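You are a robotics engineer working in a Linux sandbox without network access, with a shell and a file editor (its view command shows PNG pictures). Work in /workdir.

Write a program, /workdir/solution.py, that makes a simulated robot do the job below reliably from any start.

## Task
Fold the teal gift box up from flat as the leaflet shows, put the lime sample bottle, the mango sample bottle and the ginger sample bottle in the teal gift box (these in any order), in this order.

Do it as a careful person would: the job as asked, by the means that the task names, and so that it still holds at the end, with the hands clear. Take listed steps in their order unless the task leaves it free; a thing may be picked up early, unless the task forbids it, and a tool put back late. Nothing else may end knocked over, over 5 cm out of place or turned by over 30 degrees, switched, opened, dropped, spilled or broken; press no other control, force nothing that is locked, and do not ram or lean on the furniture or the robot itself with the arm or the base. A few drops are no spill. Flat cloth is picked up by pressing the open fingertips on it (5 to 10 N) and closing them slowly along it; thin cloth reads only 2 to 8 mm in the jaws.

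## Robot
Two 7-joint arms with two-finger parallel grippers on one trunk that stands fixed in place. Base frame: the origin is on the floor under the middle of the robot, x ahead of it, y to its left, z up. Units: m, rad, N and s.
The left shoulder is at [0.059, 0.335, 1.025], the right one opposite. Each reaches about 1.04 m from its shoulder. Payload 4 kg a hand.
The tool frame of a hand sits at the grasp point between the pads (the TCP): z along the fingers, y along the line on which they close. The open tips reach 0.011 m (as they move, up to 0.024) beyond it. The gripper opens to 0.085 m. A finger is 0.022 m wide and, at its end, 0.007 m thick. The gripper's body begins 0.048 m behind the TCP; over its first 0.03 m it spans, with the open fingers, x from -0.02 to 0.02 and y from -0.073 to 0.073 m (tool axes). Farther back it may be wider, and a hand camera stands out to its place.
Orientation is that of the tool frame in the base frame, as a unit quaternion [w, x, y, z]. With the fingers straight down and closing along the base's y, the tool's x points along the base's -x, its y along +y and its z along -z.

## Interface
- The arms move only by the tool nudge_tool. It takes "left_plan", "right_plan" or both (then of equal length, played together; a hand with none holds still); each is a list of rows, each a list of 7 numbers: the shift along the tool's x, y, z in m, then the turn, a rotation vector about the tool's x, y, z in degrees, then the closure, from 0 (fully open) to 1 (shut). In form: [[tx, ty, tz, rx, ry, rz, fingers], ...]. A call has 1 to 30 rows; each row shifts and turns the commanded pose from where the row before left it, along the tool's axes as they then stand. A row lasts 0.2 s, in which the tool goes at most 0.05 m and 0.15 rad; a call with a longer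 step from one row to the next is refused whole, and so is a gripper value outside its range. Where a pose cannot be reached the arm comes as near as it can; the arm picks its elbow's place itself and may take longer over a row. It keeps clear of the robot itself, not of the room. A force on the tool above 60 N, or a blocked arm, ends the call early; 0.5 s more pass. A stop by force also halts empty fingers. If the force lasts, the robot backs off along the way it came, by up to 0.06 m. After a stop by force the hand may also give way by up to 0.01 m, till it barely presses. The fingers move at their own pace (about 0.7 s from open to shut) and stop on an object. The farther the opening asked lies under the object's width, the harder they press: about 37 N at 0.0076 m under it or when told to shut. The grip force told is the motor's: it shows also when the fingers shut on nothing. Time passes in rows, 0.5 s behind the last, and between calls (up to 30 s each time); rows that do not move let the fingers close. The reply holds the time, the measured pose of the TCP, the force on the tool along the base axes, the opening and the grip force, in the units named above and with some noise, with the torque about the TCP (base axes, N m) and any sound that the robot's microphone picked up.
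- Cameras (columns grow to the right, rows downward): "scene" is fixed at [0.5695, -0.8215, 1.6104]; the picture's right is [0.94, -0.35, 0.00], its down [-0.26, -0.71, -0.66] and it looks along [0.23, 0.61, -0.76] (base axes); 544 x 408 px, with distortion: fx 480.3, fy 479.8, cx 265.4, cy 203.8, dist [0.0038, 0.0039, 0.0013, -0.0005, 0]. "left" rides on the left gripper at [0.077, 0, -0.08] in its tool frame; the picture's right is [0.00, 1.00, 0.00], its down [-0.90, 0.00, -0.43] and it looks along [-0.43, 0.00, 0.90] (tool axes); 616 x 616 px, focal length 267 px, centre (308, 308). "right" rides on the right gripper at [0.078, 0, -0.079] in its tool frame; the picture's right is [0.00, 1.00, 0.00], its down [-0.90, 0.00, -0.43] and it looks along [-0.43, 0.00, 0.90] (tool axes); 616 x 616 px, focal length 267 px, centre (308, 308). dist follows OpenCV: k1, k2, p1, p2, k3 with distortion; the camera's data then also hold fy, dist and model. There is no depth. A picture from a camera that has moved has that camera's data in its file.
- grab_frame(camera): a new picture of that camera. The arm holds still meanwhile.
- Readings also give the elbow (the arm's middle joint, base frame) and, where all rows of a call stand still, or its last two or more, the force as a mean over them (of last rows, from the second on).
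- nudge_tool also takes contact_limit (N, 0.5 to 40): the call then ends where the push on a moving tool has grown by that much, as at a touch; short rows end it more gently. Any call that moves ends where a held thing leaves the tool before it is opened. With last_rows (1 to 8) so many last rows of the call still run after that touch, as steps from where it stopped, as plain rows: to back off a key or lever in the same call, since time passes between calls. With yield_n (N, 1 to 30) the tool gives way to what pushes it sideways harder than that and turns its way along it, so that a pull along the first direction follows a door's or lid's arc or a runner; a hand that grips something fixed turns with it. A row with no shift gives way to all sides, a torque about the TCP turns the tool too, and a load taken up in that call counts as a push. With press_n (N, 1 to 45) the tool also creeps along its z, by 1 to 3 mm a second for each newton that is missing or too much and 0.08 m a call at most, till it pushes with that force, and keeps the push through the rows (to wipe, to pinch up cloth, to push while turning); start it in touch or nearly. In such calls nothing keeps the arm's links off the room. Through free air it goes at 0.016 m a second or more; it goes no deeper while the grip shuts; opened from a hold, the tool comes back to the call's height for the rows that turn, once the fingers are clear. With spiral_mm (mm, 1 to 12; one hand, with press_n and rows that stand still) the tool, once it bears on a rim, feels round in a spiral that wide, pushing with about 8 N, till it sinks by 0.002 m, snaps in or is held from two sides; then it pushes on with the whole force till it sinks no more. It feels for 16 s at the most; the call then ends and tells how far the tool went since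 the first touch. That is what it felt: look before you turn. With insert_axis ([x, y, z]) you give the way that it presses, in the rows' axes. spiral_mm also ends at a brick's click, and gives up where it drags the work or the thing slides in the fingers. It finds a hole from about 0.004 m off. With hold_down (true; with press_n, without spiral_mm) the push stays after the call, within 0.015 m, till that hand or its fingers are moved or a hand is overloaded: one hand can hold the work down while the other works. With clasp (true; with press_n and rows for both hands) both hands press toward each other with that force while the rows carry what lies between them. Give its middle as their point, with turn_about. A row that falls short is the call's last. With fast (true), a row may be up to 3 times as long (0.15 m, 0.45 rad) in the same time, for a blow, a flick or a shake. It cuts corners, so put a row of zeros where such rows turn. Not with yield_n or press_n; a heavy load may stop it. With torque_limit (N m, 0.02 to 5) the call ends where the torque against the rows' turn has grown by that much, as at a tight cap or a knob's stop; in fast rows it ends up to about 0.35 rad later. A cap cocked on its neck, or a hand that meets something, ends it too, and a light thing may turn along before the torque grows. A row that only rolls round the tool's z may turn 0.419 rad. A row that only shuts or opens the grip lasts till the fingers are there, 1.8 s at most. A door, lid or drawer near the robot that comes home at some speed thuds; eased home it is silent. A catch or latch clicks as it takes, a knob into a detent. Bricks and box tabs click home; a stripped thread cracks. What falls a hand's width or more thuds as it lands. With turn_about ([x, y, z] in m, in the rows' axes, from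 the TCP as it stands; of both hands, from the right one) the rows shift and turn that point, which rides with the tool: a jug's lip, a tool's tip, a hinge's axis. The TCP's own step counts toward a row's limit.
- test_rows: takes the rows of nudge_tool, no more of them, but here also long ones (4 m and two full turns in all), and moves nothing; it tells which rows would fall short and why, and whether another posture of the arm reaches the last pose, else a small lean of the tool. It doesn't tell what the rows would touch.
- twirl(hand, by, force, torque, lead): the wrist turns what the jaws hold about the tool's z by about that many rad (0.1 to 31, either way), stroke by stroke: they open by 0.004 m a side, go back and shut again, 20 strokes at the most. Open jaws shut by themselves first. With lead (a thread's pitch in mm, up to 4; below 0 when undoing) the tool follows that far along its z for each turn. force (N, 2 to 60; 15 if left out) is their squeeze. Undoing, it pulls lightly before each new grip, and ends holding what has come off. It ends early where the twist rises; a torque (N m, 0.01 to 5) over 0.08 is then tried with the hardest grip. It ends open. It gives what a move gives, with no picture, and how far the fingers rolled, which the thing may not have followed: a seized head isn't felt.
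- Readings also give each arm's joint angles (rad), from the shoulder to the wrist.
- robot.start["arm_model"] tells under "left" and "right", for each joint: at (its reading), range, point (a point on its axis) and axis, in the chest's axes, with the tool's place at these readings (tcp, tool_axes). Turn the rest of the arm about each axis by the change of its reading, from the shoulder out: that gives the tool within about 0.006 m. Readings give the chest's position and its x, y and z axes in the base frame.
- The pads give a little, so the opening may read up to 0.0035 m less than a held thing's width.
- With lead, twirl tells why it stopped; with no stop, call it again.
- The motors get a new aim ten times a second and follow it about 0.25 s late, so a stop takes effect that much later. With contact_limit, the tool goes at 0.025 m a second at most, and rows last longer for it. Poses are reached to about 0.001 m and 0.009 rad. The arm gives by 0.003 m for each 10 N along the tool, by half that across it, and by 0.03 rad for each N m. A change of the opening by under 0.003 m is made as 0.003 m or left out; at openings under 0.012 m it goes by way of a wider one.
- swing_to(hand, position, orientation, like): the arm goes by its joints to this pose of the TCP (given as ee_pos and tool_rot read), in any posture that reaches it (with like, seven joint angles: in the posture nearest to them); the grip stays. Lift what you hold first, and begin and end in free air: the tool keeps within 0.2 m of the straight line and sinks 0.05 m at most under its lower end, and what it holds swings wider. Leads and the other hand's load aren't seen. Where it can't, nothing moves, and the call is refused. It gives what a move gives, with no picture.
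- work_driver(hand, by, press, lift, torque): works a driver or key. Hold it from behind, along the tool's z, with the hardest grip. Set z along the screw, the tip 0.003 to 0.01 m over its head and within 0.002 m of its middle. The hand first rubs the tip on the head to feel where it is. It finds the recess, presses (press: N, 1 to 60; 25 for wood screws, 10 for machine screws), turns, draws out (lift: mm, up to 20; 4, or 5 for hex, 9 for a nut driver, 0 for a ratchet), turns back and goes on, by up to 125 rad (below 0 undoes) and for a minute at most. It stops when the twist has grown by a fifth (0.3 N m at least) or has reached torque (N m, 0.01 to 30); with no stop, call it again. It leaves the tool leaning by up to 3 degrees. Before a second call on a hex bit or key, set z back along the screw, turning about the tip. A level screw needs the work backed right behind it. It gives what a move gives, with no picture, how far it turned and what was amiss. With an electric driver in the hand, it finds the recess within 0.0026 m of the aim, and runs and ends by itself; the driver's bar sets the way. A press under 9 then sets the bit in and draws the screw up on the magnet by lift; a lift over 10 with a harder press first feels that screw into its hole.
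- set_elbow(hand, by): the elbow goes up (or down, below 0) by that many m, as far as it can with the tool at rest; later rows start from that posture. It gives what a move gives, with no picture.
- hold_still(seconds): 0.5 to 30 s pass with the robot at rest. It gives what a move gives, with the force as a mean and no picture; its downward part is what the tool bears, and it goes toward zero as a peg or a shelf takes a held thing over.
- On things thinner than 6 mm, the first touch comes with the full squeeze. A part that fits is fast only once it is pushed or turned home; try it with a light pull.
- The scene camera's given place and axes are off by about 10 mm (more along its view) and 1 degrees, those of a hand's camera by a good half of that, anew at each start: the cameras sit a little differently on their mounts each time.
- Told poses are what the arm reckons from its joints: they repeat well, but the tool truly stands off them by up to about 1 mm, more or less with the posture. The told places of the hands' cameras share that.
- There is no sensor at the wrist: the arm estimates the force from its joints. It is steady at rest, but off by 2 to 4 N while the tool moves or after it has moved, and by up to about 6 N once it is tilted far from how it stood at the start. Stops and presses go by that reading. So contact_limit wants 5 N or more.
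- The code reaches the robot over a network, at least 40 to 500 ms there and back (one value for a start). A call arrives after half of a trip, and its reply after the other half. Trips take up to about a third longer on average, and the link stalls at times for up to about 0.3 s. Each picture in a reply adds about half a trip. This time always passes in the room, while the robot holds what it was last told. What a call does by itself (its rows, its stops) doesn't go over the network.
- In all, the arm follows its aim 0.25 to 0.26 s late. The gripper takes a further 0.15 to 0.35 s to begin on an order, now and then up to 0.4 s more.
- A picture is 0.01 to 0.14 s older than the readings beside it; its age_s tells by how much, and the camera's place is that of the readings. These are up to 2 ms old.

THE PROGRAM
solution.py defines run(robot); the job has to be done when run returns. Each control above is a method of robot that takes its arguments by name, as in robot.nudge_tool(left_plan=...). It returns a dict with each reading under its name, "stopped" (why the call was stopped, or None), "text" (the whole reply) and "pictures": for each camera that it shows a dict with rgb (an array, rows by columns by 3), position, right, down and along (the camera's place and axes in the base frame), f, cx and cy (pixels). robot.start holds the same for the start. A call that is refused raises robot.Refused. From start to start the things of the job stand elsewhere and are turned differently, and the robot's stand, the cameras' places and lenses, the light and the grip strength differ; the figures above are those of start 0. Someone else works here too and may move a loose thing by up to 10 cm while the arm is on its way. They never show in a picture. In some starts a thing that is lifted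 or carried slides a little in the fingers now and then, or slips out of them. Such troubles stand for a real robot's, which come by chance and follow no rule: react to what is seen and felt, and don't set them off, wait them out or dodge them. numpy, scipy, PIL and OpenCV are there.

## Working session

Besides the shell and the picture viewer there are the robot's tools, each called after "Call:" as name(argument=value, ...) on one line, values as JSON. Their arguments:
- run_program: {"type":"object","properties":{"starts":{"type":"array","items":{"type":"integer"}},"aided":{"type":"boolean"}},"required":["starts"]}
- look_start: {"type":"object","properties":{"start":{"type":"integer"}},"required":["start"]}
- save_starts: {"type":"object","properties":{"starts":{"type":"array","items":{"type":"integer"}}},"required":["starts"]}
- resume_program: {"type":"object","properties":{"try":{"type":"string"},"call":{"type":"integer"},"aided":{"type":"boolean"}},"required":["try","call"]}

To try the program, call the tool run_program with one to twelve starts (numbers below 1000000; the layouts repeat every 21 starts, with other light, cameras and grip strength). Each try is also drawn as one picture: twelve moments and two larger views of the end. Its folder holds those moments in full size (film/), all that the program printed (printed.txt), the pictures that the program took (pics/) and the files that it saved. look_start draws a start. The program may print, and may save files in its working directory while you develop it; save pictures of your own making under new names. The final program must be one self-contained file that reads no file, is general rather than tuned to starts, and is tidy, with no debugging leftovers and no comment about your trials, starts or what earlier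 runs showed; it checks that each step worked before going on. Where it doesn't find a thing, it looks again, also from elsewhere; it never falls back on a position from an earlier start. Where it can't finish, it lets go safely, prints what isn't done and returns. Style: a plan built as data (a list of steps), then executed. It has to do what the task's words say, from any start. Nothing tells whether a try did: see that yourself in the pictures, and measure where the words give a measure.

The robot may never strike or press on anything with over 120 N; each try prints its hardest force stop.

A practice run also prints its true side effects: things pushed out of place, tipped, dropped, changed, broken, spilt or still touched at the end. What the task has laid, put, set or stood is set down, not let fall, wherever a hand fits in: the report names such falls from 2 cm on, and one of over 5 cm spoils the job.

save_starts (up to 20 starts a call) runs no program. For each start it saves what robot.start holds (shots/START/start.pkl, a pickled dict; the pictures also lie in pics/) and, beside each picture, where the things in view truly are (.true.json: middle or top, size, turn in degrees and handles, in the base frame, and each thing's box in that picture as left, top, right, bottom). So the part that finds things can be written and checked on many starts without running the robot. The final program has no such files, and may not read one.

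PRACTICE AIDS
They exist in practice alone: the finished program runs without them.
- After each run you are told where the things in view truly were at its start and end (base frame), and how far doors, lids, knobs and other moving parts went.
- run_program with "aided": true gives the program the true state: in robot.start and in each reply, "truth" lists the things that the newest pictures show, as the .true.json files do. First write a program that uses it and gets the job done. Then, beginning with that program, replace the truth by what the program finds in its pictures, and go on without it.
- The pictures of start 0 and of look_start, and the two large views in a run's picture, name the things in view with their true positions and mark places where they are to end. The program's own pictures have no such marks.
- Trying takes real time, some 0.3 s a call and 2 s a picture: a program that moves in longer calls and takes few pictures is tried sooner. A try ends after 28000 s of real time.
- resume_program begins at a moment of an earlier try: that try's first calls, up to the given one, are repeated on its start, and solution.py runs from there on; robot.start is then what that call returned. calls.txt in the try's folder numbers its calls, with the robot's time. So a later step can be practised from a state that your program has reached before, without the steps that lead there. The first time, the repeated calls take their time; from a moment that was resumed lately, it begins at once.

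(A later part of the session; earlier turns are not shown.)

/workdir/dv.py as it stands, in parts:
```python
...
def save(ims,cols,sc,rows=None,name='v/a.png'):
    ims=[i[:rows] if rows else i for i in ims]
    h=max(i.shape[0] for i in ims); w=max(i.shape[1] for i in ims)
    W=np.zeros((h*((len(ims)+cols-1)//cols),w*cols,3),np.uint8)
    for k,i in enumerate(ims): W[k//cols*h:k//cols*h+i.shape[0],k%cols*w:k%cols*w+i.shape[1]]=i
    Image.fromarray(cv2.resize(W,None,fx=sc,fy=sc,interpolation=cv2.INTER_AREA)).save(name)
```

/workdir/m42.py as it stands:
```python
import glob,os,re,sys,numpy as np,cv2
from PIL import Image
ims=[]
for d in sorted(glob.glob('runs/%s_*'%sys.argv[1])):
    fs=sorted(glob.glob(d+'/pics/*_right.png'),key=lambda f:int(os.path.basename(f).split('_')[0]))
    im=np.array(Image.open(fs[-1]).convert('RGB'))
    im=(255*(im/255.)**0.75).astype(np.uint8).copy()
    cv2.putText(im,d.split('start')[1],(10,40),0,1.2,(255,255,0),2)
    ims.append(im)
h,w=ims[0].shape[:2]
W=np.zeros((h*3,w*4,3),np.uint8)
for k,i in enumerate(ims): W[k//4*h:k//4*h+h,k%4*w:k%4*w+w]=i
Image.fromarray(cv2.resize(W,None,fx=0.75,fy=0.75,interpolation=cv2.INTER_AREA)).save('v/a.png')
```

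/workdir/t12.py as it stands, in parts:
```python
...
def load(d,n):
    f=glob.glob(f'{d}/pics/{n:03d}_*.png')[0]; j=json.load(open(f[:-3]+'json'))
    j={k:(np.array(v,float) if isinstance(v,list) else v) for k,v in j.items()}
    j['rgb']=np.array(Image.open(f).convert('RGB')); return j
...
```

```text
truly, at the start (base frame, m): teal gift box middle [0.673, -0.1, 0.723], turned -90.0 degrees; lime sample bottle middle [0.878, 0.012, 0.768], turned 122.0 degrees; teal gift box inside top [0.677, -0.1, 0.725], turned -90.0 degrees; mango sample bottle middle [0.861, 0.13, 0.768], turned -177.0 degrees; ginger sample bottle middle [0.781, -0.354, 0.768], turned 154.0 degrees; teal gift box right front ear middle [0.588, -0.236, 0.723], turned to 0.0 degrees (shut 90.0, open 0.0); teal gift box right inner wall middle [0.672, -0.292, 0.723], turned to 0.0 degrees (shut 90.0, open 0.0); teal gift box right wall top middle [0.672, -0.265, 0.723], turned to 0.0 degrees (shut 90.0, open 0.0); teal gift box right outer wall middle [0.672, -0.237, 0.723], turned to 0.0 degrees (shut 90.0, open 0.0); teal gift box front wall middle [0.588, -0.099, 0.723], turned to 0.0 degrees (shut 90.0, open 0.0); teal gift box right back ear middle [0.757, -0.237, 0.723], turned to 0.0 degrees (shut 90.0, open 0.0); bamboo board middle [0.728, -0.1, 0.722], turned -90.0 degrees; teal gift box back wall middle [0.759, -0.1, 0.723], turned to -0.0 degrees (shut 90.0, open 0.0); teal gift box left front ear middle [0.59, 0.038, 0.723], turned to 0.0 degrees (shut 90.0, open 0.0); teal gift box left inner wall middle [0.675, 0.092, 0.723], turned to 0.0 degrees (shut 90.0, open 0.0); teal gift box left wall top middle [0.675, 0.065, 0.723], turned to 0.0 degrees (shut 90.0, open 0.0)
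truly, at the end (base frame, m): teal gift box middle [0.66, -0.1, 0.723], turned -90.0 degrees; mango sample bottle middle [0.637, -0.047, 0.771], turned -167.0 degrees; ginger sample bottle middle [0.638, -0.152, 0.771], turned 153.0 degrees; teal gift box right wall top middle [0.66, -0.21, 0.771], turned to 92.1 degrees (shut 90.0, open 0.0); teal gift box right outer wall middle [0.66, -0.213, 0.748], turned to 89.4 degrees (shut 90.0, open 0.0); teal gift box front wall middle [0.598, -0.1, 0.748], turned to 89.7 degrees (shut 90.0, open 0.0); teal gift box back wall middle [0.721, -0.1, 0.748], turned to 89.6 degrees (shut 90.0, open 0.0); teal gift box left outer wall middle [0.66, 0.014, 0.748], turned to 89.4 degrees (shut 90.0, open 0.0)
truly, parts that move: teal gift box right front ear turns from 90 (shut) to 0 (open) degrees: 0 at the start, -76.9 to 167 on the way, 89.5 at the end; teal gift box right inner wall turns from 90 (shut) to 0 (open) degrees: 0 at the start, 0 to 108.9 on the way, 87 at the end; teal gift box right wall top turns from 90 (shut) to 0 (open) degrees: 0 at the start, 0 to 97.3 on the way, 92.1 at the end; teal gift box right outer wall turns from 90 (shut) to 0 (open) degrees: 0 at the start, 0 to 90.6 on the way, 89.4 at the end; teal gift box front wall turns from 90 (shut) to 0 (open) degrees: 0 at the start, 0 to 160.7 on the way, 89.7 at the end; teal gift box right back ear turns from 90 (shut) to 0 (open) degrees: 0 at the start, -76.2 to 171.1 on the way, 89.5 at the end; teal gift box back wall turns from 90 (shut) to 0 (open) degrees: -0 at the start, -0 to 160.5 on the way, 89.6 at the end; teal gift box left front ear turns from 90 (shut) to 0 (open) degrees: 0 at the start, -76.9 to 171.8 on the way, 89.5 at the end
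The box is folded and holds the three bottles.

start 30022: the program ran to its end; ended at 676 s after 264 calls; force stops 0; side effects: none; picture: runs/043_start30022/film.png
truly, at the start (base frame, m): teal gift box middle [0.678, -0.122, 0.723], turned -90.0 degrees; lime sample bottle middle [0.731, 0.123, 0.768], turned -89.0 degrees; teal gift box inside top [0.682, -0.122, 0.725], turned -90.0 degrees; mango sample bottle middle [0.721, 0.268, 0.768], turned -150.0 degrees; ginger sample bottle middle [0.852, -0.251, 0.768], turned 80.0 degrees; teal gift box right front ear middle [0.595, -0.259, 0.723], turned to 0.0 degrees (shut 90.0, open 0.0); teal gift box front wall middle [0.593, -0.123, 0.723], turned to 0.0 degrees (shut 90.0, open 0.0); teal gift box right outer wall middle [0.68, -0.259, 0.723], turned to 0.0 degrees (shut 90.0, open 0.0); teal gift box right wall top middle [0.68, -0.287, 0.723], turned to 0.0 degrees (shut 90.0, open 0.0); teal gift box right inner wall middle [0.68, -0.314, 0.723], turned to 0.0 degrees (shut 90.0, open 0.0); teal gift box left front ear middle [0.593, 0.014, 0.723], turned to 0.0 degrees (shut 90.0, open 0.0); bamboo board middle [0.733, -0.121, 0.722], turned -90.0 degrees; teal gift box right back ear middle [0.764, -0.258, 0.723], turned to 0.0 degrees (shut 90.0, open 0.0); teal gift box back wall middle [0.764, -0.121, 0.723], turned to 0.0 degrees (shut 90.0, open 0.0); teal gift box left outer wall middle [0.677, 0.016, 0.723], turned to 0.0 degrees (shut 90.0, open 0.0); teal gift box left wall top middle [0.677, 0.043, 0.723], turned to 0.0 degrees (shut 90.0, open 0.0)
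truly, at the end (base frame, m): teal gift box middle [0.666, -0.121, 0.723], turned -90.0 degrees; lime sample bottle middle [0.691, -0.122, 0.771], turned -78.0 degrees; mango sample bottle middle [0.644, -0.068, 0.771], turned -150.0 degrees; ginger sample bottle middle [0.645, -0.174, 0.771], turned 80.0 degrees; teal gift box right wall top middle [0.666, -0.232, 0.771], turned to 92.2 degrees (shut 90.0, open 0.0); teal gift box right outer wall middle [0.667, -0.235, 0.748], turned to 89.4 degrees (shut 90.0, open 0.0); teal gift box front wall middle [0.604, -0.122, 0.748], turned to 89.9 degrees (shut 90.0, open 0.0); teal gift box back wall middle [0.727, -0.121, 0.748], turned to 89.6 degrees (shut 90.0, open 0.0); teal gift box left wall top middle [0.665, -0.011, 0.771], turned to 92.4 degrees (shut 90.0, open 0.0)
truly, parts that move: teal gift box right front ear turns from 90 (shut) to 0 (open) degrees: 0 at the start, -76.1 to 168.6 on the way, 89.5 at the end; teal gift box front wall turns from 90 (shut) to 0 (open) degrees: 0 at the start, 0 to 160.5 on the way, 89.9 at the end; teal gift box right outer wall turns from 90 (shut) to 0 (open) degrees: 0 at the start, 0 to 90.6 on the way, 89.4 at the end; teal gift box right wall top turns from 90 (shut) to 0 (open) degrees: 0 at the start, 0 to 97.5 on the way, 92.2 at the end; teal gift box right inner wall turns from 90 (shut) to 0 (open) degrees: 0 at the start, 0 to 108.6 on the way, 87 at the end; teal gift box left front ear turns from 90 (shut) to 0 (open) degrees: 0 at the start, -76.1 to 171.8 on the way, 89.5 at the end; teal gift box right back ear turns from 90 (shut) to 0 (open) degrees: 0 at the start, -75.9 to 170.2 on the way, 89.5 at the end; teal gift box back wall turns from 90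 (shut) to 0 (open) degrees: 0 at the start, 0 to 160.4 on the way, 89.6 at the end
The box is folded and holds the three bottles.

start 30023: the program ran to its end; ended at 793 s after 291 calls; force stops 0; side effects: none; picture: runs/043_start30023/film.png
truly, at the start (base frame, m): teal gift box middle [0.675, -0.165, 0.723], turned -90.0 degrees; lime sample bottle middle [0.738, 0.211, 0.768], turned -76.0 degrees; teal gift box inside top [0.679, -0.165, 0.725], turned -90.0 degrees; mango sample bottle middle [0.736, 0.122, 0.768], turned -81.0 degrees; ginger sample bottle middle [0.779, -0.41, 0.768], turned -58.0 degrees; teal gift box right front ear middle [0.591, -0.302, 0.723], turned to 0.0 degrees (shut 90.0, open 0.0); teal gift box right outer wall middle [0.675, -0.303, 0.723], turned to 0.0 degrees (shut 90.0, open 0.0); teal gift box front wall middle [0.589, -0.165, 0.723], turned to 0.0 degrees (shut 90.0, open 0.0); teal gift box right wall top middle [0.675, -0.33, 0.723], turned to 0.0 degrees (shut 90.0, open 0.0); teal gift box right inner wall middle [0.675, -0.357, 0.723], turned to 0.0 degrees (shut 90.0, open 0.0); teal gift box right back ear middle [0.759, -0.302, 0.723], turned to 0.0 degrees (shut 90.0, open 0.0); bamboo board middle [0.73, -0.165, 0.722], turned -90.0 degrees; teal gift box back wall middle [0.761, -0.165, 0.723], turned to 0.0 degrees (shut 90.0, open 0.0); teal gift box left front ear middle [0.591, -0.028, 0.723], turned to 0.0 degrees (shut 90.0, open 0.0); teal gift box left outer wall middle [0.675, -0.027, 0.723], turned to 0.0 degrees (shut 90.0, open 0.0); teal gift box left wall top middle [0.675, 0.0, 0.723], turned to 0.0 degrees (shut 90.0, open 0.0)
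truly, at the end (base frame, m): teal gift box middle [0.662, -0.16, 0.723], turned -90.0 degrees; lime sample bottle middle [0.64, -0.108, 0.771], turned -63.0 degrees; teal gift box inside top [0.666, -0.16, 0.725], turned -90.0 degrees; mango sample bottle middle [0.688, -0.161, 0.771], turned -109.0 degrees; ginger sample bottle middle [0.641, -0.213, 0.771], turned -51.0 degrees; teal gift box right wall top middle [0.663, -0.27, 0.771], turned to 92.1 degrees (shut 90.0, open 0.0); teal gift box front wall middle [0.601, -0.16, 0.748], turned to 89.8 degrees (shut 90.0, open 0.0); teal gift box right outer wall middle [0.663, -0.274, 0.748], turned to 89.4 degrees (shut 90.0, open 0.0); teal gift box right inner wall middle [0.663, -0.266, 0.748], turned to 87.1 degrees (shut 90.0, open 0.0); teal gift box back wall middle [0.724, -0.16, 0.748], turned to 89.8 degrees (shut 90.0, open 0.0); teal gift box left wall top middle [0.662, -0.05, 0.771], turned to 92.4 degrees (shut 90.0, open 0.0); teal gift box left inner wall middle [0.662, -0.054, 0.748], turned to 86.7 degrees (shut 90.0, open 0.0); teal gift box left outer wall middle [0.662, -0.046, 0.748], turned to 89.4 degrees (shut 90.0, open 0.0); bamboo board middle [0.731, -0.165, 0.722], turned -90.0 degrees
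truly, parts that move: teal gift box right front ear turns from 90 (shut) to 0 (open) degrees: 0 at the start, -70.6 to 166 on the way, 89.5 at the end; teal gift box right outer wall turns from 90 (shut) to 0 (open) degrees: 0 at the start, 0 to 90.6 on the way, 89.4 at the end; teal gift box front wall turns from 90 (shut) to 0 (open) degrees: 0 at the start, 0 to 159.3 on the way, 89.8 at the end; teal gift box right wall top turns from 90 (shut) to 0 (open) degrees: 0 at the start, 0 to 94.6 on the way, 92.1 at the end; teal gift box right inner wall turns from 90 (shut) to 0 (open) degrees: 0 at the start, 0 to 110.4 on the way, 87.1 at the end; teal gift box right back ear turns from 90 (shut) to 0 (open) degrees: 0 at the start, -73.9 to 172 on the way, 89.5 at the end; teal gift box back wall turns from 90 (shut) to 0 (open) degrees: 0 at the start, 0 to 160 on the way, 89.8 at the end; teal gift box left front ear turns from 90 (shut) to 0 (open) degrees: 0 at the start, -70.6 to 172 on the way, 89.5 at the end
The box is folded and holds the three bottles.
```

```bash
cd /workdir; python m42.py 043; python - <<'E'
import glob,os,json,numpy as np,cv2
from PIL import Image
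d='runs/042_start2001/pics/'
cam=lambda n: json.load(open(d+n+'.json'))
def proj(j,P):
    P=np.array(P)-np.array(j['position']); z=P@np.array(j['along'])
    return np.stack([j['cx']+j['f']*(P@np.array(j['right']))/z, j['cy']+j['f']*(P@np.array(j['down']))/z],-1)
def back(j,uv,z):
    r=np.array(j['along'])+(uv[0]-j['cx'])/j['f']*np.array(j['right'])+(uv[1]-j['cy'])/j['f']*np.array(j['down'])
    p=np.array(j['position']); return p+r*(z-p[2])/r[2]
k=616/462
old=np.array([back(cam('270_right'),((u-924)*k,v*k),0.772) for u,v in ((1036,96),(1282,97),(1255,220),(1062,219))])-[0,0,0.05]
new=np.array([back(cam('291_right'),((u-462)*k,(v-462)*k),0.772) for u,v in ((654,595),(897,551),(869,676),(678,702))])-[0,0,0.05]
ims=[]
for n in ['273_left','275_left','297_left']:
    im=np.array(Image.open(d+n+'.png').convert('RGB'))
    im=(255*(im/255.)**0.7).astype(np.uint8).copy()
    for Q,c in ((old,(255,0,255)),(new,(255,255,0))):
        cv2.polylines(im,[proj(cam(n),Q).astype(np.int32)],True,c,1)
    cv2.putText(im,n,(10,40),0,1.2,(255,255,0),2)
    ims.append(im)
Image.fromarray(np.hstack(ims)).save('v/b.png')
E
cmp solution.py v/final_c.py && cmp solution.py runs/043_start30023/solution.py && echo same; grep -nE "open\(|pickle|truth|imwrite|\.save\(|^import|^from" solution.py; grep -nE "#" solution.py | grep -v -- "-----"
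```

```text
same
7:from collections import namedtuple
8:from itertools import product
10:import cv2
11:import numpy as np
12:from scipy.optimize import least_squares
13:from scipy.spatial.transform import Rotation
653:# Distances of the box's middle from the board's front edge.
655:# The room that the folding takes, as discs (x, y, radius) about its place on that edge.
659:# Where to look for the blank, and the views of it (distance, lean, roll) that calibrate each camera.
664:# The left hand's ways at a box end. ROLL_OVER holds the flap's bend, the hand's lean and the finger's
665:# distance from the rim; the others hold the arguments of Job.at_end.
672:# In the box's frame: places for bottles inside it, by preference, and beside it, to stand one up.
676:# The hand's lean and roll in a bottle's own axes.
1239:# A station is the box's distance from the board's front edge and its turn against that edge.
```

View /workdir/v/a.png

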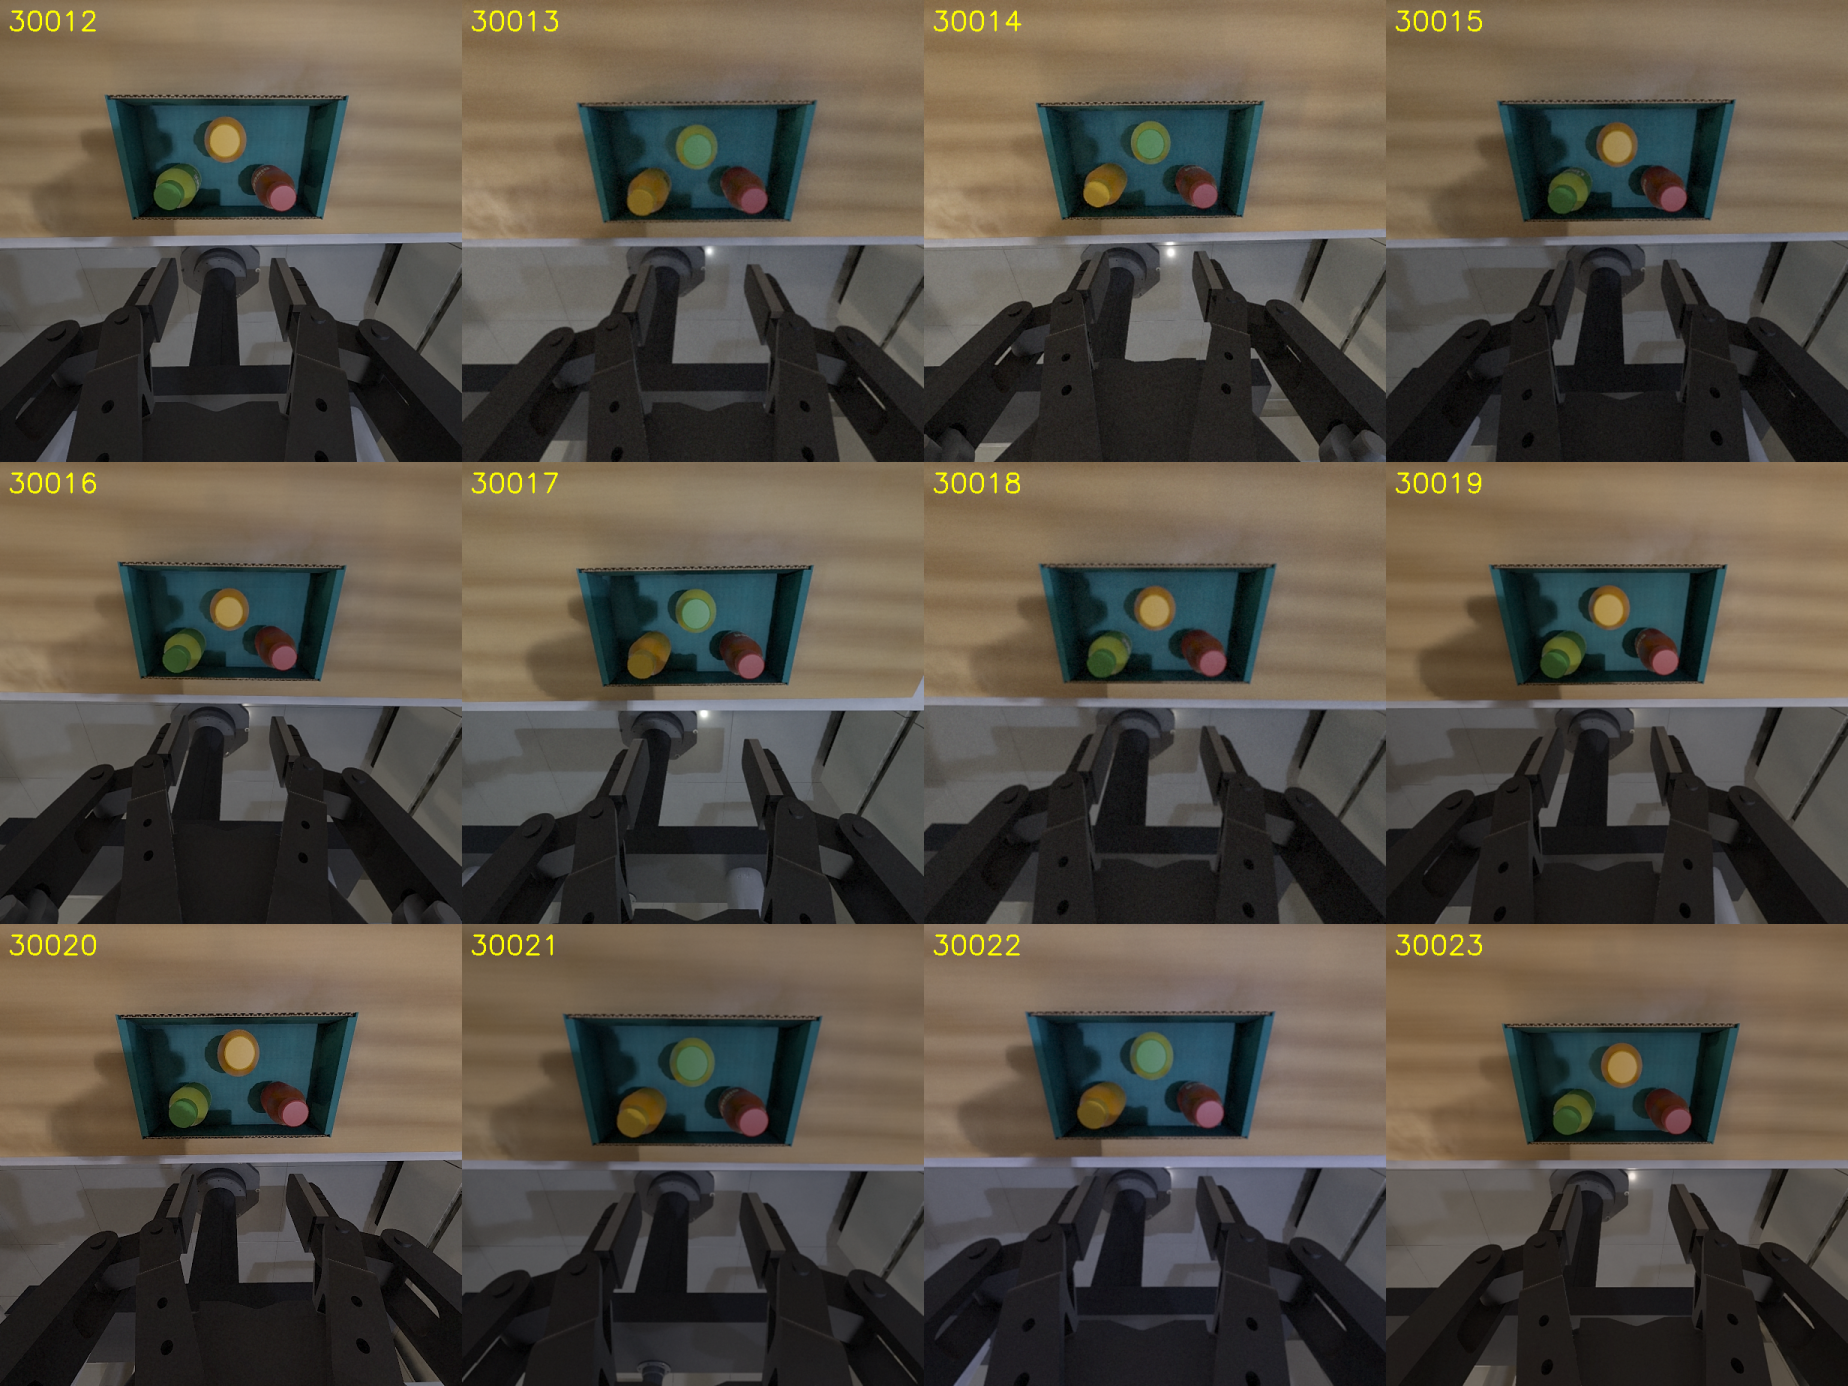

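View /workdir/v/b.png

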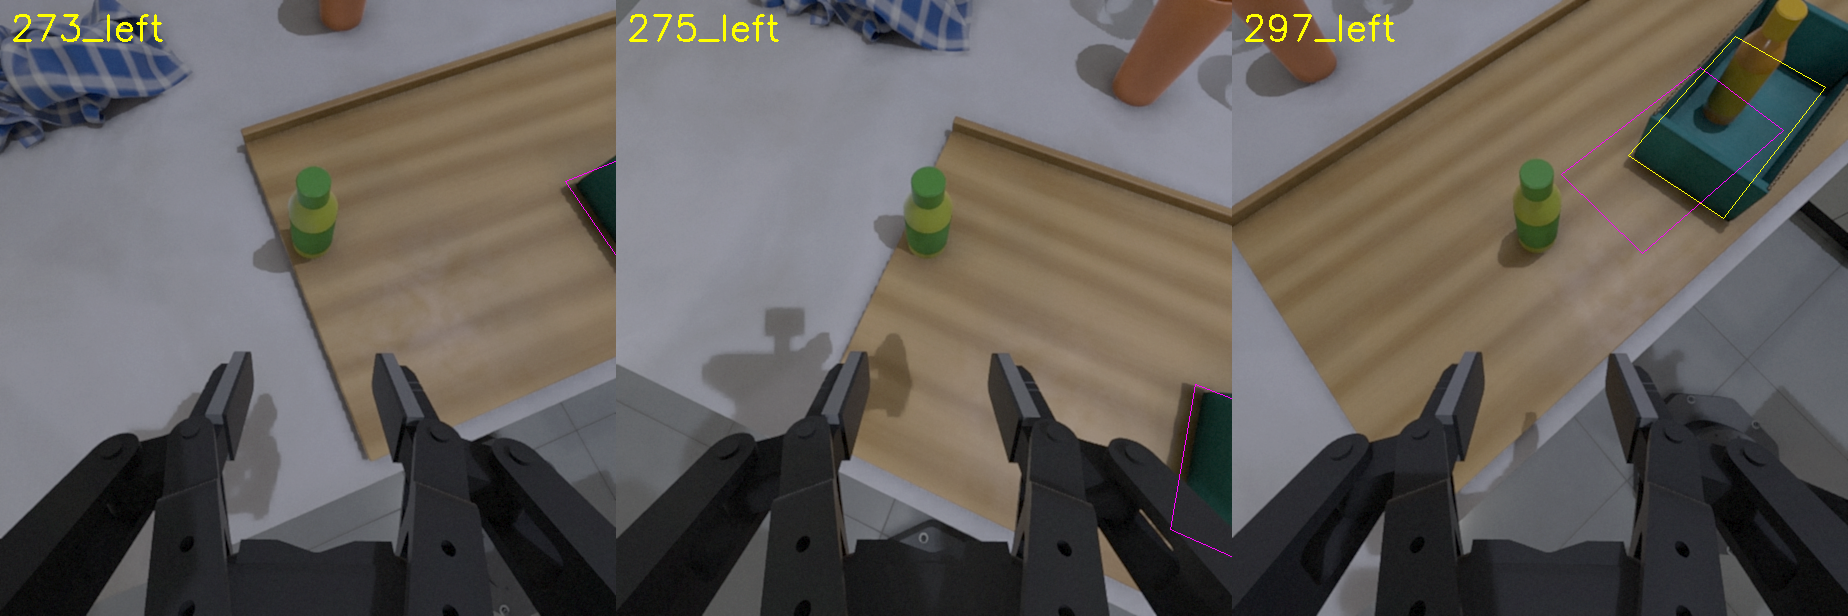

